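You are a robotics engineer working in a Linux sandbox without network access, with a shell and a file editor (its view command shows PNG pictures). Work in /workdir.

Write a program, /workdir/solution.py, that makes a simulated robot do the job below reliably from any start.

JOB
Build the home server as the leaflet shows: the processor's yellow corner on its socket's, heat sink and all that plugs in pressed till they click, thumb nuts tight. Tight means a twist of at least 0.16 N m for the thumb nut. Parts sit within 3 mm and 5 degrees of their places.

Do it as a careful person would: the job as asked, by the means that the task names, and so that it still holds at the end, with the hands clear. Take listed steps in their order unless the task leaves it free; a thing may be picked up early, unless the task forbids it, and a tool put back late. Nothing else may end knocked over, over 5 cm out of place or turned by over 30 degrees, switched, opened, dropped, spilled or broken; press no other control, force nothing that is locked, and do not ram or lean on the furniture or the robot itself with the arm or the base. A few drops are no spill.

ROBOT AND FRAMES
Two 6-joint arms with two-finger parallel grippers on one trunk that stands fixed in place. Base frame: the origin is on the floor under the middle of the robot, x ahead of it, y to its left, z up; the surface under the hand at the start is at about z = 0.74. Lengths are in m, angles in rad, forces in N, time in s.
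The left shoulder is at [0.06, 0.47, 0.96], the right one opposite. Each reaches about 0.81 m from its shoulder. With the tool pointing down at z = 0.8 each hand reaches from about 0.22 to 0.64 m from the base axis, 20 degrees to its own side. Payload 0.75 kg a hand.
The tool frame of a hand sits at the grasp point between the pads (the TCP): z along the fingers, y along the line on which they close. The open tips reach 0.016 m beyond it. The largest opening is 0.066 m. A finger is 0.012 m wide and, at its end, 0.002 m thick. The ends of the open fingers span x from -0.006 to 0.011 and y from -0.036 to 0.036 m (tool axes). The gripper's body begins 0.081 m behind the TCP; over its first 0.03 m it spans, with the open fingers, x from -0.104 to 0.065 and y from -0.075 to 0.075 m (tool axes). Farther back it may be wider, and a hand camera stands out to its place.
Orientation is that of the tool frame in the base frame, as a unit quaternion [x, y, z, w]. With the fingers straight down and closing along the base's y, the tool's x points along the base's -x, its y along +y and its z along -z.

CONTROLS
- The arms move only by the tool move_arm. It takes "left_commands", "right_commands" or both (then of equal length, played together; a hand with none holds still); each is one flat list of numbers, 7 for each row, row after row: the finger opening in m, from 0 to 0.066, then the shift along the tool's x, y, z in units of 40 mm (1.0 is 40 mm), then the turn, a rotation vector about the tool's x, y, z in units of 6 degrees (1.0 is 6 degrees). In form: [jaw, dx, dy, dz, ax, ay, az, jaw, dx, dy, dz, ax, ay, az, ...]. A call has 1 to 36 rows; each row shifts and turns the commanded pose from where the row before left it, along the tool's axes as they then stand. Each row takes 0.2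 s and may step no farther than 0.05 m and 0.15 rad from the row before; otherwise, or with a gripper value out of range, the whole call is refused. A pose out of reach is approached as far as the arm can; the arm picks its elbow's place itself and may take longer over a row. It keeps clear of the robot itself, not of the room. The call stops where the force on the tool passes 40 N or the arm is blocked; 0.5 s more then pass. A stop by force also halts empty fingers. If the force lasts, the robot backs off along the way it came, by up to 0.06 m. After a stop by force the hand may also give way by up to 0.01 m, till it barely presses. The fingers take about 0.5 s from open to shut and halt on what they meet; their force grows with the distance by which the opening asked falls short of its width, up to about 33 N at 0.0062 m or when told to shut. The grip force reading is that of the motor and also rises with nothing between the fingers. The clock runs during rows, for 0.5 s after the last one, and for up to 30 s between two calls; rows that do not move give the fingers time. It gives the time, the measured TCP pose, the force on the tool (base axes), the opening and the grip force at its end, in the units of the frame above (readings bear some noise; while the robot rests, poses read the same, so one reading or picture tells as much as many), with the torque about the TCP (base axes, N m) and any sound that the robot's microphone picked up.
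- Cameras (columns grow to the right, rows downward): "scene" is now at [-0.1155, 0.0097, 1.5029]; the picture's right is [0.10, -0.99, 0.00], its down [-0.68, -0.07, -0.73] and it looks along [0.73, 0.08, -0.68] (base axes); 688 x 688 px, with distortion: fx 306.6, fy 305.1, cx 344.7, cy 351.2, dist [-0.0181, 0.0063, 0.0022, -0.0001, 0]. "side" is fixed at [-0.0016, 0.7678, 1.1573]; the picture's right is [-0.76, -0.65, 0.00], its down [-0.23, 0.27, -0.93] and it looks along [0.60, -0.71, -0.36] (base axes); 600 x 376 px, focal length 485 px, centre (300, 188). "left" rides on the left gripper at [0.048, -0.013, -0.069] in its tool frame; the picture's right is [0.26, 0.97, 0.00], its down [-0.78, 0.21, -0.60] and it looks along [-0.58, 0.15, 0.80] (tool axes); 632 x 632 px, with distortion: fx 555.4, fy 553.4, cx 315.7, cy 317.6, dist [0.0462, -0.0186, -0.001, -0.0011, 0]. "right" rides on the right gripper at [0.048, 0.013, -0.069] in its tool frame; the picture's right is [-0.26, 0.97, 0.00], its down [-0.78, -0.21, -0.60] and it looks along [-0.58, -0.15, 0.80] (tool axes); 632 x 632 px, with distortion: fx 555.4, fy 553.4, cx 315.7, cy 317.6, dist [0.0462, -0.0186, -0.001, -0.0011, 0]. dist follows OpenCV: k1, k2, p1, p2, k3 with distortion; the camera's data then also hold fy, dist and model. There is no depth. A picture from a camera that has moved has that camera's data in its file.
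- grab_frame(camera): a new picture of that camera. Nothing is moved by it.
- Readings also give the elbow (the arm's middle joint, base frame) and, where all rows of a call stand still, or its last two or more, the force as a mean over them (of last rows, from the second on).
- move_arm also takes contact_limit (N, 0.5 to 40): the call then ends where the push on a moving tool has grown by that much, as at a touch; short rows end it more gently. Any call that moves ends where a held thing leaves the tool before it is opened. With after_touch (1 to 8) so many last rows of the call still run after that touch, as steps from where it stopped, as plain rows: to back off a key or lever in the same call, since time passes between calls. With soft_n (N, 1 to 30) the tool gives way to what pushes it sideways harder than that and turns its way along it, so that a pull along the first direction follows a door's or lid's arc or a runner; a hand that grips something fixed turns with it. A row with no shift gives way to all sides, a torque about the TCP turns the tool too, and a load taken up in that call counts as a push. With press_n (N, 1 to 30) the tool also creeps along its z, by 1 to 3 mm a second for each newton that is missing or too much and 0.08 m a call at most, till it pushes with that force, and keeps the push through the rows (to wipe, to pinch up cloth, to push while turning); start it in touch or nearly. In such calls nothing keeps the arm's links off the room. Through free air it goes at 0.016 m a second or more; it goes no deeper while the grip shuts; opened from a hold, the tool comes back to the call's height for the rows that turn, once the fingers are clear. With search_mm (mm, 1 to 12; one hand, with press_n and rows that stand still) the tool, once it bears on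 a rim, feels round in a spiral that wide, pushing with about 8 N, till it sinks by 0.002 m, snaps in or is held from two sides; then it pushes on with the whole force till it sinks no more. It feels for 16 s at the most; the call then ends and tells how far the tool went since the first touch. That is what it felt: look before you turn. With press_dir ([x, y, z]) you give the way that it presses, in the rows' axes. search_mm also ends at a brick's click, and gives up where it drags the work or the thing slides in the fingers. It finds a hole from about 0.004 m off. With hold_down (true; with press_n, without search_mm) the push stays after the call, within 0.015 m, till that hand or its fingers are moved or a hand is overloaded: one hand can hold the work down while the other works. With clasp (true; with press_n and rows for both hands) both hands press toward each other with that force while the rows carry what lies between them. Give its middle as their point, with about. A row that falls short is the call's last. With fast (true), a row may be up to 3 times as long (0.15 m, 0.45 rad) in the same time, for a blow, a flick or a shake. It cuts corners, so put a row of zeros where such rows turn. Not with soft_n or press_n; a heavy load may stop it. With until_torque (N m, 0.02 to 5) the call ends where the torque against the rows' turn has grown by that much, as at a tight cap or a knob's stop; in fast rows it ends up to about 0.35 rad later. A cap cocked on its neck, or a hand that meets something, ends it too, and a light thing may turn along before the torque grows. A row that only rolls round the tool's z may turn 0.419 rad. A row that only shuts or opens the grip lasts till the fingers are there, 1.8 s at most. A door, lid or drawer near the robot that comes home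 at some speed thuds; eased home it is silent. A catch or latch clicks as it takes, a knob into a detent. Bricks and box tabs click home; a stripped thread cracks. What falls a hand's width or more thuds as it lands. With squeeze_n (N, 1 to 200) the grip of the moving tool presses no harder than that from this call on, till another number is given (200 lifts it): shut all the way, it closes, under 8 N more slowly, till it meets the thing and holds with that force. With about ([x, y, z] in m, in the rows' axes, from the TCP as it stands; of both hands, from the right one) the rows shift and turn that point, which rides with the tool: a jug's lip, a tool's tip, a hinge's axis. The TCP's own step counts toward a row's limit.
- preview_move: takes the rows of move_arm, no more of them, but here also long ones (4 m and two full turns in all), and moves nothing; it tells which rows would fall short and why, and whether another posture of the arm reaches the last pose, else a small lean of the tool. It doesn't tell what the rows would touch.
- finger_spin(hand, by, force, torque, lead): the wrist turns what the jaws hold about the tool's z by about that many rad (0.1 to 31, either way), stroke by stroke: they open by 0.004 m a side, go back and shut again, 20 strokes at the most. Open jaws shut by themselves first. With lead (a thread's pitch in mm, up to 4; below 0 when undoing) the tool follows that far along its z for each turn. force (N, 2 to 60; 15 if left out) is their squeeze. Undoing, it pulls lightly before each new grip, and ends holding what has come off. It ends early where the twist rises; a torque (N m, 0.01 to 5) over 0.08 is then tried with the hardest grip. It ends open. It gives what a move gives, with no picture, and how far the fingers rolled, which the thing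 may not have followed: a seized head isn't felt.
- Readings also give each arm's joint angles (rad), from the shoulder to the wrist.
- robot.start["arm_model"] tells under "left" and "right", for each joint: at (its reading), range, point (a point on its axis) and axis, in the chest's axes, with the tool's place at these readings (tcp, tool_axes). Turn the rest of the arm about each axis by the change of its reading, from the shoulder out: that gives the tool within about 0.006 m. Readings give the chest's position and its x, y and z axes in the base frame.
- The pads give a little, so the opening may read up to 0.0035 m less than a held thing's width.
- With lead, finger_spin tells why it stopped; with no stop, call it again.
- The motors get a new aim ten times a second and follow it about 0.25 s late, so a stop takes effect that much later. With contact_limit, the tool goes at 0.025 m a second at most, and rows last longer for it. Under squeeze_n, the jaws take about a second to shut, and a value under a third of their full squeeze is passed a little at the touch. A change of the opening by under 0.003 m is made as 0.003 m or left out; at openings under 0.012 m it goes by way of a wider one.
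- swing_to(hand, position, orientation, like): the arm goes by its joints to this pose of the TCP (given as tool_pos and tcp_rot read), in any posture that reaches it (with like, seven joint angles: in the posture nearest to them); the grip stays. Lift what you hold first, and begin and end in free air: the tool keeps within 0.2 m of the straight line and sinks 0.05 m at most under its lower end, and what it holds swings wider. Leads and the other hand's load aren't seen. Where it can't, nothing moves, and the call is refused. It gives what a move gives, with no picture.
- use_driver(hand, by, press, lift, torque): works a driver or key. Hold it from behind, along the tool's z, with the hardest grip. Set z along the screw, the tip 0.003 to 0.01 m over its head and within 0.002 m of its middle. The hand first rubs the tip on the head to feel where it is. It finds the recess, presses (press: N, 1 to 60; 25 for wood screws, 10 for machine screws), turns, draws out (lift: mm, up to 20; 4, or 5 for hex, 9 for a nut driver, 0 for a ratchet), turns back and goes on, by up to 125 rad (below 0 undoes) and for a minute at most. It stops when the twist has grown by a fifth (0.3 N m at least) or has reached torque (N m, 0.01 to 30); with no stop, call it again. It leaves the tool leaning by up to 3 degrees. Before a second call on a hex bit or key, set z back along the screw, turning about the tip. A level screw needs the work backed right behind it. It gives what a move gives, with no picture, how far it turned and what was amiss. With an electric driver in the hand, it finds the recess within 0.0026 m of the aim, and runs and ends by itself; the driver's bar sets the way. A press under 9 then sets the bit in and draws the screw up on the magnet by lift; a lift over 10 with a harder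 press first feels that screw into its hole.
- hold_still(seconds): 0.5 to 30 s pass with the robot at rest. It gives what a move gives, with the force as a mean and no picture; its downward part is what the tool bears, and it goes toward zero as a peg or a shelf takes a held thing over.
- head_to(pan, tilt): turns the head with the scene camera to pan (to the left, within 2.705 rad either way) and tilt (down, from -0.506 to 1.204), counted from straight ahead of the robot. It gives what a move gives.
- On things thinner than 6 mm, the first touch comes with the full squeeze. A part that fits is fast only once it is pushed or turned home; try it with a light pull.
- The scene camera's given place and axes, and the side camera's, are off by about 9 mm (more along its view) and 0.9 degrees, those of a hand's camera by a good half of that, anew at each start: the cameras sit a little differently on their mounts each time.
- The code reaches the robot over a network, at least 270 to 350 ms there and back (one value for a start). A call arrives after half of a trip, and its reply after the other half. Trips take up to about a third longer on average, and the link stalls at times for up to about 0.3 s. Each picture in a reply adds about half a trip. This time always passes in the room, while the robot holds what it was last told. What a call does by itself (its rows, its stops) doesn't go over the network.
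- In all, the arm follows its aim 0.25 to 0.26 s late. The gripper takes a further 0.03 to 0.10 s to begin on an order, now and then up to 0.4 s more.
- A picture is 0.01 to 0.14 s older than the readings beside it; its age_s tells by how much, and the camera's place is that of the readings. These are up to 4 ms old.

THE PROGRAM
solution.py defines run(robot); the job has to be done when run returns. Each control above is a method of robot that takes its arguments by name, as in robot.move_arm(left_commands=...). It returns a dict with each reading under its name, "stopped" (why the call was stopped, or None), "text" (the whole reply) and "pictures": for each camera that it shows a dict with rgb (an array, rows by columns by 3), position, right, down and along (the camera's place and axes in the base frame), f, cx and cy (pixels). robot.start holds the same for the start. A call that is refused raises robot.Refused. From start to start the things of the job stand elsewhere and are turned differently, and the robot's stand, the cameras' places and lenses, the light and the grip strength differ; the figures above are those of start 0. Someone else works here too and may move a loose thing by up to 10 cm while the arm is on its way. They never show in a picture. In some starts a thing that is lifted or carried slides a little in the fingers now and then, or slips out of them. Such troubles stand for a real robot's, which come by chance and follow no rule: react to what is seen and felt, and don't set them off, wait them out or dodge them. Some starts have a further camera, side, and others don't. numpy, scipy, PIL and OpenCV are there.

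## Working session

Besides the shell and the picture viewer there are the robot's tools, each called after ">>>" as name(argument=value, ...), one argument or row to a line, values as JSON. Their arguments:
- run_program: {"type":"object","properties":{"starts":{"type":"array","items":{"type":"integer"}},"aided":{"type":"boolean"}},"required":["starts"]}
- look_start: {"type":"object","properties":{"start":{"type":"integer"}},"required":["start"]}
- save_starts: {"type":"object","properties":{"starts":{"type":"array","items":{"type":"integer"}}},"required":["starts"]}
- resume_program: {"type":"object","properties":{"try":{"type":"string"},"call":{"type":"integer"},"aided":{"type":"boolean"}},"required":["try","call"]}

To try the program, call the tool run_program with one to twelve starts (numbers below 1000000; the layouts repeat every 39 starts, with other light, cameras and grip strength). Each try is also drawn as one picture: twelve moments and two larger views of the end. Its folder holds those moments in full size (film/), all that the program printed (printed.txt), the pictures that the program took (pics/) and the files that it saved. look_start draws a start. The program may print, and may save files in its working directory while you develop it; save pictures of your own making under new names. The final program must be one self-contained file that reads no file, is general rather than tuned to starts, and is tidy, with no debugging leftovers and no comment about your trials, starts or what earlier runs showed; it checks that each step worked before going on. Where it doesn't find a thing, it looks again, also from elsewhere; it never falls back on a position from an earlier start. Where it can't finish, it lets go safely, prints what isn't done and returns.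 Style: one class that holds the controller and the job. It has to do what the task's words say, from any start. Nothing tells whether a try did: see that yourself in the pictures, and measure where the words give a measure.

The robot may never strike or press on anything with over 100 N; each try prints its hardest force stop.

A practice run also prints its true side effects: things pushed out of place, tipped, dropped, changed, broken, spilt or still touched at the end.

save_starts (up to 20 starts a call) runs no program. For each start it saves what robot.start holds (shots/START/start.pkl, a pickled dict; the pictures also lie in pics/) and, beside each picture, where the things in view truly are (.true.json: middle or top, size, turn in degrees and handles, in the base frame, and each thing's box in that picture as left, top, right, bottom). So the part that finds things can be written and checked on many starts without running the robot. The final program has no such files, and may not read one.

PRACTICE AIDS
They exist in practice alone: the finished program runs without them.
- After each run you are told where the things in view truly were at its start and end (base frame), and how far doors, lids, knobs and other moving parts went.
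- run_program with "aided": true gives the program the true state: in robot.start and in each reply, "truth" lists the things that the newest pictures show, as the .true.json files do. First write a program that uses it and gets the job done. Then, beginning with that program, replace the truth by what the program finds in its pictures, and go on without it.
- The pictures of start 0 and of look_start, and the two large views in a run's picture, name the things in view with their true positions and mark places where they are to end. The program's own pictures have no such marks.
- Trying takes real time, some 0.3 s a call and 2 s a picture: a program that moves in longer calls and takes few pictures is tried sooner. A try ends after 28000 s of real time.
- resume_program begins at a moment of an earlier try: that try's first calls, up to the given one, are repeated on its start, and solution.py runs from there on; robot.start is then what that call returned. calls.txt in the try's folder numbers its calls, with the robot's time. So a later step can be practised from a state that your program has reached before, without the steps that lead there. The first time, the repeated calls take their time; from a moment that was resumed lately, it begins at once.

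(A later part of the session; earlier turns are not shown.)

```bash
cd /workdir && cat src/40_vision.py
```

```text
# ---------------------------------------------------------------- seeing

def camera_pose(pic):
    u, _, vt = np.linalg.svd(np.c_[pic["right"], pic["down"], pic["along"]])
    return frame(pic["position"], u @ vt)


def pixels(pic, points):
    """Where points, given in the camera's frame, show in its picture."""
    depth = np.maximum(points[..., 2], 1e-3)
    x, y = np.clip(points[..., 0] / depth, -2, 2), np.clip(points[..., 1] / depth, -2, 2)
    k1, k2, p1, p2, k3 = pic.get("dist", np.zeros(5))
    r2 = np.minimum(x * x + y * y, 2.5)
    gain = 1 + r2 * (k1 + r2 * (k2 + r2 * k3))
    u = x * gain + 2 * p1 * x * y + p2 * (r2 + 2 * x * x)
    v = y * gain + p1 * (r2 + 2 * y * y) + 2 * p2 * x * y
    return np.stack([pic["f"] * u + pic["cx"], pic.get("fy", pic["f"]) * v + pic["cy"]], -1)


def sight_lines(pic, uv):
    lens = np.array([[pic["f"], 0, pic["cx"]], [0, pic.get("fy", pic["f"]), pic["cy"]], [0, 0, 1]])
    flat = cv2.undistortPoints(np.asarray(uv, float).reshape(-1, 1, 2), lens,
                               np.asarray(pic.get("dist", np.zeros(5)), float)).reshape(-1, 2)
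    return np.c_[flat, np.ones(len(flat))]


def finger_mask(pic, eye, gap):
    """Is 1 where the fingers show in a hand's picture; eye is the camera's pose in the tool's frame."""
    mask = np.zeros(pic["rgb"].shape[:2], np.uint8)
    for sign, sections in itertools.product(SIGNS, (FINGER[:2], FINGER[1:])):
        corners = [(x, sign * (gap / MM / 2 + t), z) for z, *sizes in sections for x in sizes[:2] for t in sizes[2:]]
        corners = carry(inv(eye), np.array(corners) * MM)
        share = np.linspace(0, 1, 9)[:, None, None, None]
        points = (corners[:, None] * share + corners * (1 - share)).reshape(-1, 3)
        points = points[points[:, 2] > 0.003]
        cv2.fillConvexPoly(mask, cv2.convexHull(pixels(pic, points).astype(np.int32)), 1)
    return mask


def solid(blocks, spacing=2.5):
    """A rigid model of boxes and upright rods, with points along the edges that are to be matched."""
    low, high = bounds(blocks)
    model = {"low": low, "high": high, "round": np.array([b["round"] for b in blocks]),
             "colour": np.array([b["colour"] for b in blocks], float),
             "trust": np.array([b["trust"] for b in blocks], float), "shade": np.array([b["shade"] for b in blocks]),
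             "spacing": spacing}
    size = (model["high"] - model["low"]) / MM
    which, share, along = [], [], []
    for k in np.flatnonzero(model["trust"] > 0):
        if model["round"][k]:
            count = max(10, int(np.pi * size[k, 0] / spacing))
            a = np.arange(count) * 2 * np.pi / count
            for level in (0, 1):
                which.append(np.full(count, k))
                share.append(np.c_[0.5 + 0.5 * np.cos(a), 0.5 + 0.5 * np.sin(a), np.full(count, level)])
                along.append(np.c_[-np.sin(a), np.cos(a), np.zeros(count)])
            continue
        for axis in range(3):
            count = int(size[k, axis] / spacing / (1 + size[k, axis] / 150) + 0.4)
            for corner in ((0, 0), (0, 1), (1, 0), (1, 1)) if count else ():
                row = np.insert(np.tile(np.array(corner, float), (count, 1)), axis,
                                (np.arange(count) + 0.5) / count, 1)
                which.append(np.full(count, k))
                share.append(row)
                along.append(np.tile(np.eye(3)[axis], (count, 1)))
    model["edges"] = [np.concatenate(part) for part in (which, share, along)] if which else None
    return model


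def trace(scene, lines):
    """Depth and colour of what the sight lines meet first; scene lists (model, its pose in the camera)."""
    depth = np.full(len(lines), np.inf)
    colour = np.tile(np.array(TABLE, float), (len(lines), 1))
    for model, pose in scene:
        eye = inv(pose)[:3, 3].astype(np.float32)
        way = (lines @ pose[:3, :3]).astype(np.float32)
        way[np.abs(way) < 1e-7] = 1e-7
        ends = (np.stack([model["low"].min(0), model["high"].max(0)])[:, None] - eye) / way
        some = np.flatnonzero(ends.min(0).max(1) < ends.max(0).min(1))
        if not len(some):
            continue
        way = way[some]
        low, high = (model["low"] - eye).astype(np.float32), (model["high"] - eye).astype(np.float32)
        enter, leave = [], []
        for axis in range(3):
            a, b = low[:, axis] / way[:, axis, None], high[:, axis] / way[:, axis, None]
            enter.append(np.minimum(a, b))
            leave.append(np.maximum(a, b))
        side_in, side_out = np.maximum(enter[0], enter[1]), np.minimum(leave[0], leave[1])
        rods = model["round"]
        if rods.any():
            middle, radius = (low[rods, :2] + high[rods, :2]) / 2, (high[rods, 0] - low[rods, 0]) / 2
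            square = (way[:, :2] ** 2).sum(1)[:, None]
            miss = way[:, :1] * middle[:, 1] - way[:, 1:2] * middle[:, 0]
            room = radius ** 2 * square - miss ** 2
            half, nearest = np.sqrt(np.maximum(room, 0)) / square, way[:, :2] @ middle.T / square
            side_in[:, rods], side_out[:, rods] = np.where(room > 0, nearest - half, np.inf), nearest + half
        first = np.maximum(side_in, enter[2])
        first[(first >= np.minimum(side_out, leave[2])) | (first < 0.005)] = np.inf
        k = first.argmin(1)
        rows = np.arange(len(k))
        front = first[rows, k] < depth[some]
        from_above = (enter[2][rows, k] >= side_in[rows, k]) & (way[:, 2] < 0)
        depth[some[front]] = first[rows, k][front]
        colour[some[front]] = (model["colour"][k] * np.where(from_above, 1.0, model["shade"][k])[:, None])[front]
    return depth, colour


def outline(pic, model, pose, others=(), most=900):
    """The model's edge points that should show, each with its normal and the colour step across it."""
    which, share, along = model["edges"]
    eye = inv(pose)[:3, 3]
    for k in np.flatnonzero(model["round"] & (model["trust"] > 0)):
        size = model["high"][k] - model["low"][k]
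        count = int(size[2] / MM / model["spacing"] / 1.5)
        away = eye[:2] - (model["low"][k, :2] + size[:2] / 2)
        if count and norm(away) > size[0]:
            for side in (-1, 1):
                a = np.arctan2(away[1], away[0]) + side * np.arccos(size[0] / 2 / norm(away))
                rim = np.tile([0.5 + 0.5 * np.cos(a), 0.5 + 0.5 * np.sin(a)], (count, 1))
                which = np.r_[which, np.full(count, k)]
                share = np.r_[share, np.c_[rim, (np.arange(count) + 0.5) / count]]
                along = np.r_[along, np.tile([0.0, 0.0, 1.0], (count, 1))]
    points = model["low"][which] + share * (model["high"] - model["low"])[which]
    seen = carry(pose, points)
    uv = pixels(pic, seen)
    height, width = pic["rgb"].shape[:2]
    keep = (seen[:, 2] > 0.02) & (uv > 4).all(1) & (uv[:, 0] < width - 5) & (uv[:, 1] < height - 5)
    if "hidden" in pic:
        at = np.clip(uv.astype(int), 0, [width - 1, height - 1])
        keep &= pic["hidden"][at[:, 1], at[:, 0]] == 0
    keep = np.flatnonzero(keep)
    if len(keep) > 3 * most:
        keep = keep[np.random.default_rng(0).permutation(len(keep))[:3 * most]]
    which, share, points, seen, uv = which[keep], share[keep], points[keep], seen[keep], uv[keep]
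    step = pixels(pic, seen + 1e-4 * along[keep] @ pose[:3, :3].T) - uv
    normal = np.c_[step[:, 1], -step[:, 0]] / np.maximum(np.linalg.norm(step, axis=1), 1e-9)[:, None]
    line, aside = seen / seen[:, 2:], np.c_[normal / pic["f"], np.zeros(len(uv))]
    scene = [(model, pose), *others]
    depth, colour = trace(scene, np.r_[line - 1.3 * aside, line + 1.3 * aside])
    depth, colour = depth.reshape(2, -1), colour.reshape(2, -1, 3)
    gap = (depth - seen[:, 2]) / seen[:, 2]
    change = colour[1] - colour[0]
    shiny = np.isnan(change[:, 0])
    strength = np.where(shiny, 60, np.linalg.norm(np.nan_to_num(change), axis=1))
    free = trace(scene, line)[0] > seen[:, 2] * 0.994
    good = np.flatnonzero(free & (gap.min(0) > -0.03) & (np.abs(gap).min(0) < 0.05) & (strength > 15))
    weight = model["trust"][which] * np.minimum(strength / 60, 1) * np.where(share[:, 2] == 1, 1, 0.5)
    return {"points": points[good], "normal": normal[good], "uv": uv[good], "shiny": shiny[good],
            "change": np.nan_to_num(change[good]) / strength[good, None], "weight": weight[good],
            "line": 27 * which[good] + ((share[good] > 0.01).astype(int) + (share[good] > 0.99)) @ [9, 3, 1]}


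def smooth(pic, blur):
    """The picture, blurred and brought to a common brightness."""
    key = ("smooth", blur)
    if key not in pic:
        image = cv2.GaussianBlur(pic["rgb"].astype(np.float32), (0, 0), blur)
        pic[key] = image * (170 / max(float(np.percentile(image[::8, ::8], 92)), 40))
    return pic[key]


def edge_response(steps, edges):
    """How well colour steps (edges by places by 3) agree with those that the model expects."""
    size = np.linalg.norm(steps, axis=-1)
    agree = (steps * edges["change"][:, None]).sum(-1)
    agree = agree - 0.4 * np.sqrt(np.maximum(size ** 2 - agree ** 2, 0))
    return np.maximum(np.where(edges["shiny"][:, None], 0.8 * size, agree), 0)


def candidates(pic, edges, reach, blur):
    """Offsets along each normal at which the picture has a fitting edge, and their worth (0 to 1)."""
    ticks = np.arange(-reach - 2, reach + 3, dtype=np.float32)
    at = (edges["uv"][:, None] + ticks[None, :, None] * edges["normal"][:, None]).astype(np.float32)
    tangent = (edges["normal"][:, None, ::-1] * [1, -1]).astype(np.float32)
    image = smooth(pic, blur)
    values = sum(cv2.remap(image, at + k * tangent, None, cv2.INTER_LINEAR, borderMode=cv2.BORDER_REPLICATE)
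                 for k in (-1.5, 0, 1.5)) / 3
    response = edge_response((values[:, 2:] - values[:, :-2]) / 2, edges)
    before, here, after = response[:, :-2], response[:, 1:-1], response[:, 2:]
    peak = (here > before) & (here >= after)
    offset = ticks[2:-2] + np.where(peak, (after - before) / np.maximum(4 * here - 2 * before - 2 * after, 1e-6), 0)
    return offset, peak * here ** 2 / (here ** 2 + (4.0 / max(blur, 1)) ** 2)


def pixel_rates(pic, pose, edges):
    """How far each edge point moves along its normal for a small twist of the model in its own frame."""
    seen = carry(pose, edges["points"])
    n = edges["normal"] * pic["f"] / seen[:, 2:]
    push = np.c_[n, -(n * seen[:, :2]).sum(1) / seen[:, 2]] @ pose[:3, :3]
    return np.c_[push, np.cross(edges["points"], push)]


def fit(pic, model, pose, doubt, others=(), reaches=(8, 4, 2)):
    """Draws a model onto the picture's edges from a guess whose errors have the covariance doubt.

    The points of one edge share that edge's error, so a long edge counts little more than a short one.
    Gives the pose in the camera, the information that the picture holds on it, and the share of edges found."""
    guess, belief = pose, np.linalg.inv(doubt)
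    found = {"pose": pose, "info": np.zeros((6, 6)), "share": 0.0, "count": 0}
    for reach in reaches:
        edges = outline(pic, model, pose, others)
        if len(edges["uv"]) < 8:
            return found
        offset, worth = candidates(pic, edges, reach + 1, 0.8 if reach < 6 else 1.3)
        rates = pixel_rates(pic, pose, edges)
        drift, move = untwist(inv(guess) @ pose), np.zeros(6)
        shared = 0.25 ** 2 + (0.15 * MM * pic["f"] / carry(pose, edges["points"])[:, 2]) ** 2
        for spread in np.geomspace(max(reach / 2, 0.7), max(reach / 6, 0.6), 6):
            near = worth * np.exp(-0.5 * ((offset - (rates @ move)[:, None]) / spread) ** 2)
            total = near.sum(1)
            aim = (near * offset).sum(1) / np.maximum(total, 1e-9)
            weight = edges["weight"] * total / (total + 0.25) / (1.5 * spread) ** 2
            weight /= 1 + shared * np.bincount(edges["line"], weight)[edges["line"]]
            info = rates.T @ (weight[:, None] * rates)
            move = np.linalg.solve(info + belief, rates.T @ (weight * aim) - belief @ drift)
        pose = pose @ twist(move)
        hit = (worth * (np.abs(offset - (rates @ move)[:, None]) < 1.2)).max(1)
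        found = {"pose": pose, "info": info, "count": float(hit @ edges["weight"]), "edges": edges, "hit": hit,
                 "share": float(hit @ edges["weight"] / edges["weight"].sum())}
    return found


def gradients(pic, blur):
    key = ("gradients", blur)
    if key not in pic:
        image = smooth(pic, blur)
        pic[key] = np.stack([cv2.Sobel(image, -1, *order, ksize=3) / 8 for order in ((1, 0), (0, 1))], 2)
    return pic[key]


def sample(edges, count):
    few = np.random.default_rng(1).permutation(len(edges["uv"]))[:count]
    return {key: value[few] for key, value in edges.items()}


def agreement(pic, edges, uv, blur):
    """The share of edges found with the edge points put at uv (edges by guesses by 2), for each guess."""
    height, width = pic["rgb"].shape[:2]
    at = np.clip(np.rint(uv).astype(np.int32), 0, [width - 1, height - 1])
    both = gradients(pic, blur)[at[..., 1], at[..., 0]]
    normal = edges["normal"].astype(np.float32)[:, None, :, None]
    across = both[:, :, 0] * normal[:, :, 0] + both[:, :, 1] * normal[:, :, 1]
    lengthwise = both[:, :, 0] * normal[:, :, 1] - both[:, :, 1] * normal[:, :, 0]
    response = np.maximum(edge_response(across, edges) - 0.7 * np.linalg.norm(lengthwise, axis=-1), 0)
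    return edges["weight"] @ (response / (response + 8.0 / blur)) / edges["weight"].sum()


def seek(pic, model, pose, doubt, others=(), tries=2500, keep=3):
    """Like fit, for a guess that may be many pixels off: tries poses drawn from the doubt and fits the best."""
    edges = outline(pic, model, pose, others)
    if len(edges["uv"]) < 8:
        return fit(pic, model, pose, doubt, others)
    random, edges = np.random.default_rng(1), sample(edges, 140)
    root = np.linalg.cholesky(doubt)
    base = pixels(pic, carry(pose, edges["points"]))
    rates = np.stack([pixels(pic, carry(pose @ twist(0.05 * column), edges["points"])) - base
                      for column in root.T], 1) / 0.05
    spread = np.sqrt((rates ** 2).sum(1).mean())
    if spread < 2.5:
        return fit(pic, model, pose, doubt, others)
    draws, shrink = random.standard_normal((tries, 6)) * 1.15, 1.0
    draws[0] = 0
    for blur in [b for b in (6.0, 3.5) if b < spread / 2.5] + [2.0]:
        score = agreement(pic, edges, base[:, None] + np.einsum("gk,ekc->egc", draws, rates), blur)
        best = draws[np.argsort(0.002 * (draws ** 2).sum(1) - score)[:25]]
        shrink = min(shrink * 0.6, 1.5 * blur / spread)
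        draws = np.repeat(best, tries // 50, 0) + shrink * random.standard_normal((25 * (tries // 50), 6))
        draws[:25] = best
    starts = []
    for draw in best:
        if len(starts) < keep and all(np.abs(np.einsum("k,ekc->ec", draw - s, rates)).mean() > 2.5 for s in starts):
            starts.append(draw)
    fits = [fit(pic, model, pose @ twist(root @ draw), doubt, others, (8, 3)) for draw in starts]
    winner = max(fits, key=lambda found: found["share"])
    return fit(pic, model, winner["pose"], doubt, others, (3, 2))




def scan(pic, model, camera, around, radius, swing, keep=4):
    """The likeliest poses of a thing that stands within radius of the pose around, turned by up to swing."""
    size = norm(model["high"].max(0)[:2] - model["low"].min(0)[:2]) / 2
    scale = pic["f"] / norm(carry(camera, around[:3, 3]))
    blur = round(max(size * scale / 20, radius * scale / 40, 2.5), 1)
    step = 1.4 * blur / scale
    poses = [around @ frame(axes=rot("z", yaw))
             for yaw in np.linspace(-swing, swing, 2 * int(swing * size / step / 1.3 + 1) + 1)]
    for level, count, most in ((1, int(radius / step), 8 * keep), (2, 3, keep)):
        shifts = np.array([(x, y, 0) for x, y in itertools.product(range(-count, count + 1), repeat=2)
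                           if np.hypot(x, y) <= count]) @ around[:3, :3].T * step / level
        options = []
        for pose in poses:
            edges = sample(outline(pic, model, camera @ pose, most=150 * level), 130 * level)
            if len(edges["uv"]) >= 8:
                seen = carry(camera @ pose, edges["points"])[:, None] + shifts @ camera[:3, :3].T
                score = agreement(pic, edges, pixels(pic, seen.astype(np.float32)), blur / level)
                options += [(score[k], shifted(pose, shifts[k])) for k in np.argsort(-score)[:5]]
        best = []
        for _, pose in sorted(options, key=lambda option: -option[0]):
            if len(best) < most and all(norm(apart(pose, rival) * [1, 1, 1, 0, 0, size]) > 2 * step for rival in best):
                best.append(pose)
        poses = [pose @ frame(axes=rot("z", k * 0.6 * step / size)) for pose in best for k in (-1, 0, 1)]
    return best, step
```

```bash
cd /workdir && cat src/50_class.py
```

```text
# ---------------------------------------------------------------- the controller and the job

STIFFNESS = np.array([43.0, 265.0, 227.0, 78.0, 37.0, 10.4])
SAG = np.array([0.0, -0.012, -0.006, 0.0, -0.008, 0.0])
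SLACK = np.array([0.008, 0.022, 0.016, 0.004, 0.0, 0.008])
STICKY = np.array([True] * 3 + [False] * 3)
FICKLE = np.array([0.002, 0.004, 0.004])
STEADY = np.array([0.0006, 0.0008, 0.001, 0.002, 0.002, 0.002])
OPEN = 0.066


class Trouble(Exception):
    """A step did not work out."""


class ServerBuilder:
    """Keeps a joint estimate of the arms' errors and of all the things' poses, and does the job by it."""

    def __init__(self, robot):
        self.robot = robot
        start = robot.start
        self.chain = {side: chain_of(start["arm_model"][side], np.array(start["chest position"])) for side in SIDES}
        self.angles, self.gap, self.force = {}, {}, {}
        self.note(start)
        self.trend = {side: np.zeros(6) for side in SIDES}
        self.slack = {side: SLACK.copy() for side in SIDES}
        self.sag = {side: SAG.copy() for side in SIDES}
        self.asked = dict(self.angles)
        self.aim = {side: self.angles[side] + SAG for side in SIDES}
        self.jaw = {side: OPEN for side in SIDES}
        self.held = {side: None for side in SIDES}
        self.mounts = {side: [inv(self.tool_read(side)) @ camera_pose(start["pictures"][side])] for side in SIDES}
        names = [f"{side} {what}" for side in SIDES for what in ("joints", "play", "camera")]
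        names += ["scene camera", *SHAPES]
        self.index = {name: slice(6 * k, 6 * k + 6) for k, name in enumerate(names)}
        self.cov = np.zeros((6 * len(names), 6 * len(names)))
        self.value, self.parent = {}, {}
        for side in SIDES:
            self.believe(f"{side} joints", np.zeros(6), np.eye(6) * (1.8 * DEG) ** 2)
            self.believe(f"{side} play", np.zeros(6), np.eye(6) * 0.0006 ** 2)
            self.believe(f"{side} camera", self.mounts[side][0], spread_of((5, 5, 5, 0.6, 0.6, 0.6)), side)
        self.nested, self.fitted = set(), set()
        self.cache, self.bound, self.shoved = {}, {}, {}
        self.stand = skin(STAND, 15)
        self.heard = ""

    # ------------------------------------------------------------ what is known

    def believe(self, name, value, doubt, parent=None):
        """Starts anew on one entry of the estimate."""
        at = self.index[name]
        self.value[name], self.parent[name] = value, parent
        self.cov[at, :] = self.cov[:, at] = 0
        self.cov[at, at] = doubt

    def loosen(self, name, doubt):
        self.cov[self.index[name], self.index[name]] += doubt

    def true_angles(self, side):
        return self.angles[side] + self.value[f"{side} joints"] + self.value[f"{side} play"]

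    def tool_read(self, side):
        return forward(self.chain[side], self.angles[side])

    def where(self, name):
        """The pose of a hand, a camera or a thing in the base frame."""
        if name is None:
            return np.eye(4)
        if name in SIDES:
            return forward(self.chain[name], self.true_angles(name))
        return self.where(self.parent[name]) @ self.value[name]

    def rates(self, name):
        """How that pose twists, in its own frame, with the estimate's errors."""
        rates = np.zeros((6, len(self.cov)))
        if name in SIDES:
            own = np.kron(np.eye(2), self.where(name)[:3, :3].T) @ jacobian(self.chain[name], self.true_angles(name))
            rates[:, self.index[f"{name} joints"]] = rates[:, self.index[f"{name} play"]] = own
        elif name is not None:
            rates = adjoint(inv(self.value[name])) @ self.rates(self.parent[name])
            rates[:, self.index[name]] += np.eye(6)
        return rates

    def relative(self, name, base):
        pose = inv(self.where(base)) @ self.where(name)
        return pose, self.rates(name) - adjoint(inv(pose)) @ self.rates(base)

    def rests_on(self, name, parent, doubt):
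        """Notes that a thing, where it now is, has passed to another support."""
        pose, rates = self.relative(name, parent)
        at, shared = self.index[name], rates @ self.cov
        self.cov[at, :], self.cov[:, at] = shared, shared.T
        self.cov[at, at] = shared @ rates.T + doubt
        self.value[name], self.parent[name] = pose, parent
        self.nested.discard(name)

    def things(self):
        return [name for name in SHAPES if name in self.value]

    def model(self, name):
        """A thing's edge model, with the parts that sit in their places on it."""
        riders = tuple((part, part in self.fitted) for part in PARTS
                       if part in self.nested and self.parent[part] == name)
        if (name, riders) not in self.cache:
            blocks = list(SHAPES[name])
            for part, fitted in riders:
                blocks += moved(SHAPES[part], PARTS[part]["seat" if fitted else "home"])
            self.cache[name, riders] = solid(blocks, 1.2 if name in PARTS else 2.5)
        return self.cache[name, riders]

    def obstacles(self, ignore=()):
        """Points on all the things that stand about."""
        clouds = [self.stand]
        for name in self.things():
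            if name not in ignore and self.parent[name] not in SIDES:
                if name not in self.cache:
                    self.cache[name] = skin(SHAPES[name])
                clouds.append(carry(self.where(name), self.cache[name]))
        return np.concatenate(clouds)

    # ------------------------------------------------------------ looking

    def look(self, camera):
        pic = dict(self.robot.grab_frame(camera=camera)["pictures"][camera])
        pic["camera"] = f"{camera} camera"
        if camera == "scene":
            self.believe("scene camera", camera_pose(pic), spread_of((7, 7, 12, 0.8, 0.8, 0.8)))
            return pic
        self.mounts[camera].append(inv(self.tool_read(camera)) @ camera_pose(pic))
        first = self.mounts[camera][0]
        mount = first @ twist(np.median([untwist(inv(first) @ other) for other in self.mounts[camera]], 0))
        self.angles[camera] = self.refined(camera, (camera_pose(pic) @ inv(mount))[:3, 3])
        blur = self.cov[self.index[pic["camera"]], self.index[pic["camera"]]][:3, :3].trace() ** 0.5
        size = 2 * int(7 + 3 * blur / MM) + 1
        pic["hidden"] = cv2.dilate(finger_mask(pic, self.value[pic["camera"]], self.gap[camera]),
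                                   cv2.getStructuringElement(cv2.MORPH_ELLIPSE, (size, size)))
        return pic

    def surroundings(self, pic, name):
        """The models of all else that may hide a thing or stand behind it, with their poses in the camera."""
        camera = inv(self.where(pic["camera"]))
        others = [(self.model(thing), camera @ self.where(thing)) for thing in self.things()
                  if thing not in (name, "clear cover") and thing not in self.nested]
        if name in self.nested:
            self.nested.remove(name)
            others = self.surroundings(pic, name)
            self.nested.add(name)
            return others
        return others + [(solid(hand_blocks(side, self.gap[side])), camera @ self.where(side))
                         for side in SIDES if pic["camera"] != f"{side} camera"]

    def match(self, pic, name, extra=0.0):
        """Fits a thing's model to a picture, starting from the estimate; extra widens the search."""
        pose, rates = self.relative(name, pic["camera"])
        doubt = rates @ self.cov @ rates.T + spread_of((0.12, 0.12, 0.12, 0.04, 0.04, 0.04)) + extra
        found = seek(pic, self.model(name), pose, doubt, self.surroundings(pic, name))
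        return {**found, "name": name, "extra": extra, "doubt": doubt, "rates": rates,
                "move": untwist(inv(pose) @ found["pose"])}

    def accept(self, found):
        """Takes a fit into the estimate."""
        self.loosen(found["name"], found["extra"])
        belief = np.linalg.inv(found["doubt"])
        gain = self.cov @ found["rates"].T @ belief
        left = np.linalg.inv(belief + found["info"])
        self.cov -= gain @ (found["doubt"] - left) @ gain.T
        self.cov = (self.cov + self.cov.T) / 2
        step = gain @ found["move"]
        for name, value in self.value.items():
            part = step[self.index[name]]
            self.value[name] = value @ twist(part) if value.ndim == 2 else value + part

    def see(self, pic, name, widths=(0.0,), least=0.4, enough=0.6):
        """Looks for a thing near where it is thought to be, ever more widely; gives the share of it found, or 0."""
        best = None
        for extra in widths:
            found = self.match(pic, name, extra)
            if found["count"] >= 12 and found["share"] >= (least if best is None else best["share"] + 0.08):
                best = found
                if found["share"] >= enough:
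                    break
        if best is None:
            return 0.0
        self.accept(best)
        return best["share"]

    def hunt(self, pic, name, around, radius, least=0.4, swing=np.pi):
        """Searches a picture for a thing that stands within radius of a pose, turned by up to swing either way."""
        parent, before = self.parent[name], (self.value.get(name), self.cov.copy())
        guesses, step = scan(pic, self.model(name), inv(self.where(pic["camera"])), around, radius,
                             min(swing, np.pi / len(turns_of(name))))
        close, best = spread_of((step / MM / 2, step / MM / 2, 1, 0.05 + (name in PARTS), 0.05 + (name in PARTS), 2)), None
        for guess in guesses:
            self.believe(name, inv(self.where(parent)) @ guess, close, parent)
            found = self.match(pic, name)
            if found["count"] >= 12 and found["share"] >= (least if best is None else best["share"]):
                best = {**found, "guess": self.value[name]}
        if best is None:
            self.value[name], self.cov = before
            return False
        wide = spread_of((40, 40, 0, 0, 0, 15))
        self.believe(name, best["guess"], close, parent)
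        self.accept({**best, "extra": wide, "doubt": best["doubt"] + wide})
        self.nested.discard(name)
        return True

    def locate(self, pic, name, least=0.4):
        """Looks for a thing where it was and, if it is not plainly there, wherever it may have been pushed to."""
        share = self.see(pic, name, [spread_of((s, s, 0, 0, 0, s / 3)) for s in (0.5, 4)], least)
        return share > 0.55 or self.hunt(pic, name, self.where(name), 0.11, max(share + 0.1, least), 25 * DEG) or share > 0

    # ------------------------------------------------------------ moving

    def refined(self, side, place):
        """The joint readings, which are coarse, mended to agree with the tool's place as read."""
        rates = jacobian(self.chain[side], self.angles[side])[:3]
        miss = place - self.tool_read(side)[:3, 3]
        return self.angles[side] + rates.T @ np.linalg.solve(rates @ rates.T + 0.04 ** 2 * np.eye(3), miss)

    def note(self, reply):
        for side in SIDES:
            self.angles[side] = np.array(reply[f"{side}_joint angles"])[JOINTS]
            self.angles[side] = self.refined(side, np.array(reply[f"{side}_tool_pos"]))
            self.gap[side] = reply[f"{side}_finger_gap"]
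            self.force[side] = np.array(reply[f"{side}_force"])

    def call(self, control, **arguments):
        before = dict(self.angles)
        reply = getattr(self.robot, control)(**arguments)
        self.note(reply)
        self.heard += str(reply.get("heard") or "")
        for side in SIDES:
            travel = norm(self.angles[side] - before[side])
            self.believe(f"{side} play", np.zeros(6), np.eye(6) * 0.0006 ** 2)
            self.loosen(f"{side} joints", np.eye(6) * min(travel, 1.0) * 0.0003 ** 2)
        return reply

    def solve(self, side, pose):
        """The readings at which the tool truly is at pose, or None."""
        angles = inverse(self.chain[side], pose)
        return None if angles is None else angles - self.value[f"{side} joints"]

    def play(self, aims, step=0.035, still=1, **options):
        """Leads the arms' commands through lists of joint angles, in rows of at most step (m)."""
        tracks = {side: [self.aim[side]] for side in aims}
        for stage in zip(*aims.values()):
            count = 1
            for side, aim in zip(aims, stage):
                span = tracks[side][-1] + np.linspace(0, 1, 4)[:, None] * (aim - tracks[side][-1])
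                moves = [apart(b, a) for a, b in itertools.pairwise(forward(self.chain[side], q) for q in span)]
                longest = max(max(norm(move[:3]) / step, norm(move[3:]) / min(0.125, 6 * step)) for move in moves)
                count = max(count, int(3 * longest) + 1)
            for side, aim in zip(aims, stage):
                tracks[side] += list(np.linspace(tracks[side][-1], aim, count + 1)[1:])
        rows = {}
        for side, track in tracks.items():
            track += track[-1:] * still
            poses = [forward(self.chain[side], angles) for angles in track]
            rows[side] = [np.r_[self.jaw[side], untwist(inv(a) @ b) / ([0.04] * 3 + [6 * DEG] * 3)]
                          for a, b in itertools.pairwise(poses)]
        total = len(rows[side])
        for first in range(0, total, 36):
            reply = self.call("move_arm", **options, **{f"{side}_commands": np.ravel(part[first:first + 36]).tolist()
                                                        for side, part in rows.items()})
            for side, track in tracks.items():
                self.aim[side] = track[min(first + 36, total)]
                if reply["stopped"]:
                    self.aim[side] = self.angles[side] + self.sag[side]
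            if reply["stopped"]:
                break
        return reply

    def lead(self, side, angles):
        """By how much the commands must run ahead of the joints; the shoulder rubs more as the arm reaches out."""
        reach = norm((forward(self.chain[side], angles)[:3, 3] - self.chain[side]["point"][1])[:2])
        return self.trend[side] * self.slack[side] / 2 * [1, 0.25 + reach / 0.6, 1, 1, 1, 1]

    def aims_for(self, side, postures):
        """Commands that bring the joints to these readings in turn, in spite of their friction."""
        aims, last = [], np.where(STICKY, self.angles[side], self.asked[side])
        for posture in postures:
            moving = np.abs(posture - last) > STEADY
            self.trend[side] = np.where(moving, np.sign(posture - last), self.trend[side])
            last = np.where(moving | ~STICKY, posture, last)
            aims.append(last + self.sag[side] + self.lead(side, last))
        self.asked[side] = last
        return aims

    def drive(self, postures, free=True, **options):
        """Moves the arms through lists of readings; moves that end free of any touch teach sag and friction."""
        before, trends = dict(self.angles), dict(self.trend)
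        reply = self.play({side: self.aims_for(side, path) for side, path in postures.items()}, **options)
        for side in postures if free and not reply["stopped"] else ():
            near = norm(self.asked[side] - before[side]) < 0.15
            beyond = (self.angles[side] - self.asked[side]) * self.trend[side]
            turned = near & STICKY & (trends[side] * self.trend[side] < 0)
            self.slack[side] = np.clip(self.slack[side] - 0.6 * turned * beyond, 0, 2.2 * SLACK)
            sag = self.aim[side] - self.angles[side] - self.lead(side, self.angles[side])
            self.sag[side] = self.sag[side] + np.where(STICKY, 1, 0.4 if near else 0.8) * (sag - self.sag[side])
        return reply

    def learn_friction(self, side):
        """Rocks the big joints to and fro in free air."""
        posture = self.angles[side]
        for way in (1, -1, 1, -1):
            self.drive({side: [posture - way * 0.012 * STICKY]}, still=2)

    def straight(self, side, goal, start=None):
        """The readings along a straight line to goal, or None."""
        start = self.where(side) if start is None else start
        count = int(max(norm(apart(goal, start)[:3]) / 0.012, norm(apart(goal, start)[3:]) / 0.1)) + 1
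        path = [self.solve(side, between(start, goal, k / count)) for k in range(1, count + 1)]
        return None if any(angles is None for angles in path) else path

    def glide(self, side, goal, step=0.015, **options):
        path = self.straight(side, goal)
        if path is None:
            raise Trouble(f"the {side} hand cannot reach that far")
        return self.drive({side: path}, step=step, **options)

    def posture_for(self, side, goal, point, height=1.0 * MM, lean=0.9 * DEG):
        """Readings that put a point of the tool at its place in the pose goal, sparing the joints that stick."""
        scale = np.array([0.5 * MM, 0.5 * MM, height, lean, lean, 0.5 * DEG])
        tool = self.where(side)
        miss = apart(goal @ frame(point), tool @ frame(point)) / scale
        rates = adjoint(frame(-tool[:3, :3] @ point)) @ jacobian(self.chain[side], self.true_angles(side))
        rates /= scale[:, None]
        options = []
        for big in itertools.product((0, 1), repeat=3):
            used = rates * np.r_[big, 1, 1, 1]
            step = np.linalg.solve(used.T @ used + 30 * np.eye(6), used.T @ miss)
            risk = big * FICKLE * np.where(step[:3] * self.trend[side][:3] > 0, 0.35, 1)
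            options.append((norm(miss - rates @ step) ** 2 + ((rates[:, :3] * risk) ** 2).sum(), step))
        return self.angles[side] + min(options, key=lambda option: option[0])[1]

    def settle(self, side, goal, point=(0, 0, 0), within=1.0 * MM, height=1.5 * MM, tries=4):
        """Brings a point of the tool to its place in the pose goal, in free air."""
        for _ in range(tries):
            miss = apart(goal @ frame(point), self.where(side) @ frame(point))
            if norm(miss[:2]) < within and abs(miss[2]) < height and norm(miss[3:]) < 1.3 * DEG:
                return
            self.drive({side: [self.posture_for(side, goal, point, height)]}, step=0.012, still=2)

    def strain(self, side, point, force):
        """By how much the commands must lead the joints for a point of the tool to push with this force."""
        rates = jacobian(self.chain[side], self.true_angles(side))
        return rates.T @ np.r_[force, np.cross(self.where(side)[:3, :3] @ point, force)] / STIFFNESS

    def bear(self, side, goal, point, forces, guided=False, **options):
        """Leads the tool to goal and has its point push with each force in turn, by winding up the joints."""
        aim = self.aims_for(side, [self.posture_for(side, goal, point, *(2 * MM, 0.2 * DEG)[:2 * guided])])[0]
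        aims = [aim + self.strain(side, point, force) for force in forces]
        return self.play({side: aims}, **{"step": 0.012, "still": 2, **options})

    def relax(self, side):
        """Takes the load off a hand where it is."""
        self.trend[side], self.asked[side] = np.zeros(6), self.angles[side]
        self.play({side: [self.angles[side] + self.sag[side]]}, step=0.02)

    def set_jaw(self, side, opening, **options):
        self.jaw[side] = float(np.clip(opening, 0, OPEN))
        return self.call("move_arm", **{f"{side}_commands": [self.jaw[side], 0, 0, 0, 0, 0, 0]}, **options)

    def clearance(self, side, points, gap=None):
        """A function that gives the room round the hand and what it holds, at a pose of the tool."""
        hand = bounds(hand_blocks(side, max(self.gap[side], self.jaw[side]) if gap is None else gap))
        load = self.held[side]
        if load is None:
            return lambda pose: room_around(hand, pose, points)
        boxes, grasp = bounds(SHAPES[load]), self.value[load]
        return lambda pose: min(room_around(hand, pose, points), room_around(boxes, pose @ grasp, points))

    def in_way_of(self, side):
        """Points on all that a hand must keep clear of: the things, the other hand and its load."""
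        blocks, load = hand_blocks(other(side), max(self.gap[other(side)], 0.02)), self.held[other(side)]
        clouds = [self.obstacles(), carry(self.where(other(side)), skin(blocks, 15))]
        return np.concatenate(clouds + ([carry(self.where(load), skin(SHAPES[load]))] if load else []))

    def lifted(self, side, pose, height):
        """Readings that raise the tool from pose to height, drawing it towards its shoulder where they must."""
        inward = self.chain[side]["point"][1] - pose[:3, 3]
        inward *= [1, 1, 0] / np.hypot(*inward[:2])
        path, drawn = [], 0.0
        for rise in np.arange(height - pose[2, 3], 0, -0.015)[::-1]:
            while drawn < 0.2:
                angles = self.solve(side, shifted(pose, UP * rise + inward * drawn))
                if angles is not None:
                    path.append(angles)
                    break
                drawn += 0.002
        return path

    def lift(self, side, by, step=0.015):
        tool = self.where(side)
        return self.drive({side: self.lifted(side, tool, tool[2, 3] + by)}, step=step)

    def travel(self, side, goal):
        """Takes the tool to a pose in free air, over whatever stands in between."""
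        end = self.solve(side, goal)
        if end is None:
            raise Trouble(f"the {side} hand cannot reach that far")
        room, start = self.clearance(side, self.in_way_of(side)), self.where(side)
        needed = room(start), room(goal)
        routes = []
        for height in (0, *np.arange(min(start[2, 3], goal[2, 3]) + 0.03, TABLE_Z + 0.4, 0.03)):
            up, down = self.lifted(side, start, height), self.lifted(side, goal, height)[::-1]
            route = up + up[-1:] + down[:1] + down + [end]
            worst = 0.0
            for a, b in itertools.pairwise([self.angles[side], *route]):
                for angles in np.linspace(a, b, int(np.abs((b - a) * [1, 1, 1, 0.5, 0.5, 0.25]).max() / 0.025) + 2)[1:]:
                    pose = forward(self.chain[side], angles + self.value[f"{side} joints"])
                    wanted = min(0.028, *(least - 0.003 + 0.4 * norm(apart(pose, near) * [1, 1, 0, 0.1, 0.1, 0.1])
                                          for least, near in zip(needed, (start, goal))))
                    worst = max(worst, (wanted - room(pose)) / max(wanted, 0.01))
            routes.append((worst + 0.002 * len(routes), route))
            if worst < 0.1:
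                break
        self.risk, route = min(routes, key=lambda option: option[0])
        if self.risk > 0.85:
            raise Trouble(f"the {side} hand has no clear way")
        last = route[-2] if len(route) > 1 else self.angles[side]
        route.insert(-1, end + (last - end) * min(1, 0.03 / max(norm(last - end), 1e-6)))
        reply = self.drive({side: route}, step=0.025 if self.held[side] else 0.04, still=2)
        if reply["stopped"]:
            raise Trouble(f"the {side} hand was stopped on its way")

    def park(self, side):
        self.travel(side, frame((0.36, 0.36 if side == "left" else -0.36, TABLE_Z + 0.31), DOWN))

    def view_of(self, side, target, distance, heading, tilt):
        """The tool's pose at which its camera has target in the clear upper part of its picture."""
        axes = rot("z", heading) @ rot("y", -tilt) @ DOWN
        eye = self.value[f"{side} camera"]
        return frame(target - axes @ carry(eye, np.array([0, -0.28, 0.96]) * distance), axes)

    def vantage(self, side, target, distance, heading=None, tilt=0.0):
        """Takes a hand to where its camera sees target, as nearly from the asked direction as it can."""
        away = target - self.chain[side]["point"][1]
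        heading = np.arctan2(away[1], away[0]) if heading is None else heading
        if not self.held[side]:
            self.jaw[side] = OPEN
        room = self.clearance(side, self.in_way_of(side))
        ways = itertools.product(np.arange(-180, 180, 15) * DEG, np.arange(-10, 51, 10) * DEG, (1, 1.2, 1.45))
        for turn, lean, farther in sorted(ways, key=lambda w: abs(w[0]) + 2 * abs(w[1] - tilt) + 2 * w[2]):
            pose = self.view_of(side, target, distance * farther, heading + turn, lean)
            angles = self.solve(side, pose)
            if angles is not None and ease_of(self.chain[side], angles) > 0.15 and room(pose) >= 0.03:
                self.travel(side, pose)
                return True
        return False
```

```bash
cd /workdir && cat src/55_stage.py src/60_parts.py
```

```text
    # ------------------------------------------------------------ finding the things

    def survey(self):
        """Finds the chassis, the trays and the table's edge, and lets each hand learn its errors on them."""
        for side in SIDES:
            self.park(side)
        for name, part in PARTS.items():
            self.parent[name] = part["on"]
        self.nested = set(PARTS) - {"clear cover"}
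        pic = self.look("scene")
        middle = self.ground_point(pic)
        for name, aside in (("chassis", 0), ("parts tray", 0.28), ("cover tray", -0.28)):
            self.parent[name] = None
            if not self.hunt(pic, name, lying(0.47, aside + middle, 0), 0.2):
                raise Trouble(f"the {name} is not in sight")
            middle = self.where("chassis")[1, 3]
        for name, part in PARTS.items():
            self.believe(name, frame(np.array(part["home"]) * MM), spread_of((0.4, 0.4, 0.2, 0.2, 0.2, 0.4)), part["on"])
        for side, tray, inward in (("left", "parts tray", -1), ("right", "cover tray", 1)):
            for name, distance, heading, tilt in ((tray, 0.34, 20, 0), (tray, 0.25, -80, 0), (tray, 0.25, 110, 0),
                                                  (tray, 0.25, 30, 35), ("chassis", 0.28, 45, 10)):
                if self.vantage(side, self.where(name)[:3, 3] + 0.03 * UP, distance, inward * heading * DEG, tilt * DEG):
                    self.locate(self.look(side), name)
            self.learn_friction(side)
            self.park(side)
        self.find("right", "clear cover")
        self.park("right")
        self.table_edge = self.near_edge(pic)

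    def ground_point(self, pic):
        return 0.0

    def near_edge(self, pic):
        """Where the bright table top begins in front of the robot."""
        ahead, aside = np.arange(0.15, 0.5, 0.002), np.arange(-0.4, 0.4, 0.01)
        points = np.stack(np.broadcast_arrays(ahead[:, None], aside, TABLE_Z), -1)
        uv = pixels(pic, carry(inv(self.where(pic["camera"])), points)).astype(np.float32)
        blue = np.percentile(cv2.remap(smooth(pic, 1.0), uv, None, cv2.INTER_LINEAR)[..., 2], 70, axis=1)
        return ahead[np.argmax(blue > 0.75 * blue.max())]

    def find(self, side, name):
        """Looks for a thing from above, and from other sides if need be, till it is found."""
        place = self.where(name)
        outward = place[:3, 3] - self.chain[side]["point"][1]
        for turn, tilt in ((0, 0), (60, 10), (-60, 10)):
            heading = np.arctan2(outward[1], outward[0]) + turn * DEG
            if self.vantage(side, place[:3, 3], 0.24 if name in PARTS and name != "clear cover" else 0.38, heading, tilt * DEG):
                pic = self.look(side)
                if self.parent[name]:
                    self.locate(pic, self.parent[name])
                share = self.see(pic, name, [spread_of((s, s, 0, 0, 0, s / 2)) for s in (0.5, 6)])
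                if share > 0.65 or self.hunt(pic, name, self.where(name), 0.12, max(share + 0.05, 0.4)) or share:
                    return
        raise Trouble(f"the {name} is not to be found")

    # ------------------------------------------------------------ sliding the chassis and the trays

    def holds_on(self, side, name, path, opening):
        """The ways for a hand to hold a thing: how many poses of its path each can follow, a merit, and the grip."""
        points, aside = self.obstacles(), self.obstacles(ignore=[name, *(p for p in PARTS if self.parent[p] == name)])
        room, passing = (self.clearance(side, cloud[cloud[:, 2] > TABLE_Z + 0.015], opening) for cloud in (points, aside))
        options = []
        for grip, cost in handles_of(name):
            eases = []
            for pose in path:
                angles = self.solve(side, pose @ grip)
                if angles is None or ease_of(self.chain[side], angles) < 0.15:
                    break
                eases.append(ease_of(self.chain[side], angles))
            merit = self.merit(side, [path[0] @ grip @ frame((0, 0, -back)) for back in (0, 0.025, 0.05)], room) if eases else 0
            if merit > 0:
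                count = next((k for k in range(len(eases)) if passing(path[k] @ grip) < 0.004), len(eases))
                options.append((count, merit + min(eases) - cost, grip))
        return sorted(options, key=lambda option: option[:2], reverse=True)

    def choose_holds(self, sides, name, path, opening):
        """Grips for one hand, or for two that keep apart, and how many poses of the path they can follow."""
        hand = hand_blocks("left", opening)
        boxes, points = bounds(hand), skin(hand, 15)
        teams = itertools.product(*(self.holds_on(side, name, path, opening) for side in sides))
        for team in sorted(teams, key=lambda team: (min(h[0] for h in team), sum(h[1] for h in team)), reverse=True):
            count, grips = min(hold[0] for hold in team), [hold[2] for hold in team]
            if count < min(3, len(path)):
                break
            left, right = path[0] @ grips[0], path[0] @ grips[-1]
            spans = [(pose @ grips[0] - pose @ grips[-1])[1, 3] for pose in path[:count]]
            if len(sides) == 1 or (min(spans) > 0.1 and room_around(boxes, left, carry(right, points)) >= 0.03):
                return count, dict(zip(sides, grips))
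        raise Trouble(f"the {name} cannot be taken hold of")

    def haul(self, name, path, grips):
        """Leads what the hands hold along a path, learning on the way how hard each must pull."""
        point = np.array([0.003, 0, 0.008])
        grips = {side: inv(path[0]) @ self.where(side) for side in grips}
        pulls = {side: np.zeros(3) for side in grips}
        for k, pose in enumerate(path[1:] + path[-1:] * 4, 2):
            postures = {side: self.solve(side, pose @ grip) for side, grip in grips.items()}
            if any(angles is None for angles in postures.values()):
                break
            self.play({side: [self.aims_for(side, [angles])[0] + self.strain(side, point, pulls[side])]
                       for side, angles in postures.items()}, step=0.007, still=0)
            misses = {side: (carry(pose @ grip, point) - carry(self.where(side), point))[:2] for side, grip in grips.items()}
            worst = max(norm(miss) for miss in misses.values())
            self.hauled = (k, misses, pulls)
            if (k >= len(path) and worst < 0.004) or worst > 0.07 or min(self.gap[side] for side in grips) < 0.001:
                break
            for side, miss in misses.items():
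                give = jacobian(self.chain[side], self.true_angles(side))[:2]
                more = 0.8 * np.linalg.solve(give / STIFFNESS @ give.T, miss)
                pull = pulls[side][:2] + more * min(1, 8 / max(norm(more), 1))
                pulls[side][:2] = pull * min(1, 28 / max(norm(pull), 1))
        lag = np.mean([self.where(side)[:2, 3] - (pose @ grip)[:2, 3] for side, grip in grips.items()], 0)
        self.value[name] = shifted(pose, np.r_[lag, 0])
        self.loosen(name, spread_of((4, 4, 0, 0, 0, 3)))

    def shove(self, name, goal):
        """Slides the chassis with both hands, or a tray with one, towards goal."""
        sides = {"chassis": SIDES, "parts tray": SIDES[:1], "cover tray": SIDES[1:]}[name]
        start = self.where(name)
        span = apart(goal, start)
        count = int((norm(span[:2]) + 0.13 * abs(span[5])) / 0.018) + 1
        path = [between(start, goal, k / count) for k in range(count + 1)]
        opening = 0.03 if name == "chassis" else 0.014
        count, grips = self.choose_holds(sides, name, path, opening)
        for side, grip in grips.items():
            self.reach_for(side, name, grip, opening)
        for side in sides:
            self.set_jaw(side, 0)
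        self.haul(name, path[:count], grips)
        for side in sides:
            self.relax(side)
        for side in sides:
            self.set_jaw(side, opening)
            tool = self.where(side)
            self.drive({side: self.straight(side, tool @ frame((0, 0, -0.05))) or self.lifted(side, tool, tool[2, 3] + 0.05)},
                       step=0.015)
            self.locate(self.look(side), name)
        for side in sides[::-1]:
            self.park(side)
        self.shoved[name] = self.shoved.get(name, 0) + apart(self.where(name), start)

    def slide(self, name, goal, within, turn=np.pi):
        """Shoves a thing till it is within this distance and turn of goal."""
        for _ in range(5):
            miss = apart(goal, self.where(name))
            if norm(miss[:2]) < within and abs(miss[5]) < turn:
                return
            self.shove(name, goal)
        raise Trouble(f"the {name} does not slide into place")

    def make_room(self, low, high):
        """Slides the trays outward till the table is clear from y = low to y = high."""
        for name, sign, limit, nearer in (("parts tray", 1, high, 0), ("cover tray", -1, low, 0.6)):
            for _ in range(3):
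                tray = self.where(name)
                corners = carry(tray, [(s * 0.13, t * 0.15, 0) for s in SIGNS for t in SIGNS])
                need = (sign * (limit - corners[:, 1])).max()
                if need < 0.003:
                    break
                self.shove(name, shifted(tray, np.array([-nearer, sign, 0]) * (need + 0.006)))

    def stage(self):
        """Brings the chassis to where both arms reach all of it, with its front towards the robot."""
        chassis = self.where("chassis")
        work = lying(max(0.365, self.table_edge + 0.045), 0.02, -np.pi / 2, chassis[2, 3])
        askew = abs(apart(work, chassis)[5]) > 25 * DEG
        half = 0.16 if askew else 0.13
        self.make_room(work[1, 3] - half, work[1, 3] + half)
        if askew:
            self.slide("chassis", frame(work[:3, 3], chassis[:3, :3]), 0.012)
        self.slide("chassis", work, 0.008, 3 * DEG)

    # ------------------------------------------------------------ taking and fitting a part

    def seat(self, name):
        return self.where("chassis") @ frame(np.array(PARTS[name]["seat"]) * MM)

    def merit(self, side, poses, room):
        """How well the tool can pass through these poses; below 0 if it cannot."""
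        postures = [self.solve(side, pose) for pose in poses]
        if any(angles is None for angles in postures):
            return -9.0
        ease = min(ease_of(self.chain[side], angles) for angles in postures)
        twisted = max(0.1 * abs(angles[3]) + 0.02 * abs(angles[5]) for angles in postures)
        space = min(room(pose) for pose in poses)
        return min(ease, 0.7) - twisted + min(space, 0.012) / 0.012 if space > 0.002 else space / 0.004 - 1.5

    def choose_grip(self, side, name, place):
        """The best grip for taking a part to place: its merit, the grip, its width, and the place, turned to suit."""
        kind, entry = PARTS[name]["kind"], PARTS[name]["entry"] * MM
        points = self.obstacles(ignore=(name,))
        if kind == "processor":
            points = points[points[:, 2] > TABLE_Z + 0.027]
        rises = (0.04 * (kind == "tube"), entry / 2, entry + 0.012)
        start, options = self.where(name), []
        for grip, width, cost in grips_of(name):
            room = self.clearance(side, points, width + 0.009)
            taking = [(self.merit(side, (pose, raised(pose, 0.03), pose @ frame((0, 0, -0.04))), room), turn)
                      for turn in turns_of(name) for pose in [start @ turn @ grip]]
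            putting = [(self.merit(side, [raised(place @ turn @ grip, rise) for rise in rises], room), turn)
                       for turn in turns_of(name)]
            (take, first), (put, second) = (max(ways, key=lambda way: way[0]) for ways in (taking, putting))
            options.append((min(take, put) + 0.2 * max(take, put) - cost, min(take, put),
                            first @ grip, width, place @ second @ inv(first)))
        return max(options, key=lambda option: option[0])[1:]

    def reach_for(self, side, name, grip, opening):
        """Takes the open fingers round a thing, after a last look at it from just short of there."""
        self.jaw[side] = opening
        for back in (0.06, 0.05, 0.04):
            standoff = self.where(name) @ grip @ frame((0, 0, -back))
            if self.solve(side, standoff) is not None:
                break
        self.travel(side, standoff)
        pic = self.look(side)
        self.see(pic, self.parent[name] or name, [spread_of((1.5, 1.5, 0, 0, 0, 0.4))])
        if name in PARTS:
            self.see(pic, name, [spread_of((s, s, 0, 0, 0, s)) for s in (0.3, 3)])
        goal = self.where(name) @ grip
        self.settle(side, goal @ frame((0, 0, -0.032)), within=2 * MM, height=4 * MM)
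        fine = name.endswith("tray") or PARTS.get(name, {}).get("kind") in ("processor", "nut")
        self.glide(side, raised(goal, fine * 0.003))
        self.settle(side, goal, within=1.5 * MM, height=0.7 * MM if fine else 2 * MM)

    def pick(self, side, name, grip, width):
        self.reach_for(side, name, grip, width + 0.012)
        self.set_jaw(side, 0)
        self.take(side, name, grip)
        self.lift(side, 0.028, step=0.008)

    def take(self, side, name, grip):
        """Notes a part as held: the pads centre and square it, but leave it free to slide between them."""
        error = untwist(inv(self.where(side)) @ self.where(name) @ grip) * [1, 0, 1, 0, 1, 0]
        self.believe(name, twist(error) @ inv(grip), 0, side)
        self.loosen(name, self.play_in_hand(name, (0.7, 0.3, 0.7, 0.4, 0.6, 0.6)))
        self.nested.discard(name)
        self.held[side] = name

    def play_in_hand(self, name, sigmas):
        to_part = adjoint(inv(self.value[name]))
        return to_part @ spread_of(sigmas) @ to_part.T

    def goal_of(self, name):
        return self.where("chassis") @ self.bound[name]

    def tool_for(self, name, rise):
        """The tool's pose that has the held part this high over its goal."""
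        return raised(self.goal_of(name), rise) @ inv(self.value[name])

    def rise_of(self, name):
        return self.where(name)[2, 3] - self.goal_of(name)[2, 3]

    def watch(self, side):
        """Takes an idle hand to where it is out of the way and sees the chassis from its side."""
        chassis = self.where("chassis")
        heading = yaw_of(chassis) + (0 if side == "left" else np.pi)
        self.vantage(side, chassis[:3, 3] + 0.06 * UP, 0.42, heading, 30 * DEG)

    def line_up(self, side, name):
        entry, point = PARTS[name]["entry"] * MM, self.value[name][:3, 3]
        slides = [self.play_in_hand(name, (s, 0.05, s, 0.05, s, 0.05)) for s in (0.2, 3)]
        from_aside = PARTS[name]["kind"] in ("card", "tube", "cover")
        for rise in (0.006, 0.004):
            pic = self.look(side)
            self.see(pic, "chassis")
            if from_aside:
                pic = self.look(other(side))
                self.see(pic, "chassis")
            self.see(pic, name, slides, enough=1)
            self.settle(side, self.tool_for(name, entry + rise), point, within=rise / 4, height=2.5 * MM)

    def push(self, side, name, force, wiggle=0.0, by=0.002):
        """Pushes a held part down its way, with a circling side force of wiggle (N) to free it."""
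        forces = [np.array([wiggle * np.cos(a), wiggle * np.sin(a), -force]) for a in np.arange(9) * np.pi / 2]
        self.bear(side, self.tool_for(name, self.rise_of(name) - by), self.value[name][:3, 3],
                  (forces if wiggle else []) + [-force * UP], guided=True)

    def enter(self, side, name):
        entry = PARTS[name]["entry"] * MM
        self.bear(side, self.tool_for(name, entry - 0.004), self.value[name][:3, 3], [0 * UP], step=0.004)
        for force, wiggle in ((4, 0), (4, 2)):
            if self.rise_of(name) < max(entry - 0.003, 0.002):
                return True
            self.push(side, name, force, wiggle)
        return self.rise_of(name) < max(entry - 0.003, 0.002)

    def press_home(self, side, name):
        """Pushes a held part straight down, ever harder, till it clicks."""
        self.heard = ""
        for _ in range(4):
            if self.rise_of(name) > 0.009:
                self.push(side, name, 3, by=min(self.rise_of(name) - 0.004, 0.015))
        for force, wiggle in ((10, 0), (18, 0), (25, 0), (25, 3), (31, 0)):
            self.push(side, name, force, wiggle)
            if "snap" in self.heard:
                return True
        return False

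    def let_go(self, side, name, width):
        self.relax(side)
        self.set_jaw(side, width + 0.008)
        self.held[side] = None
        self.believe(name, self.bound[name], spread_of((1, 1, 2, 1, 1, 1)), "chassis")
        self.lift(side, 0.035)
```

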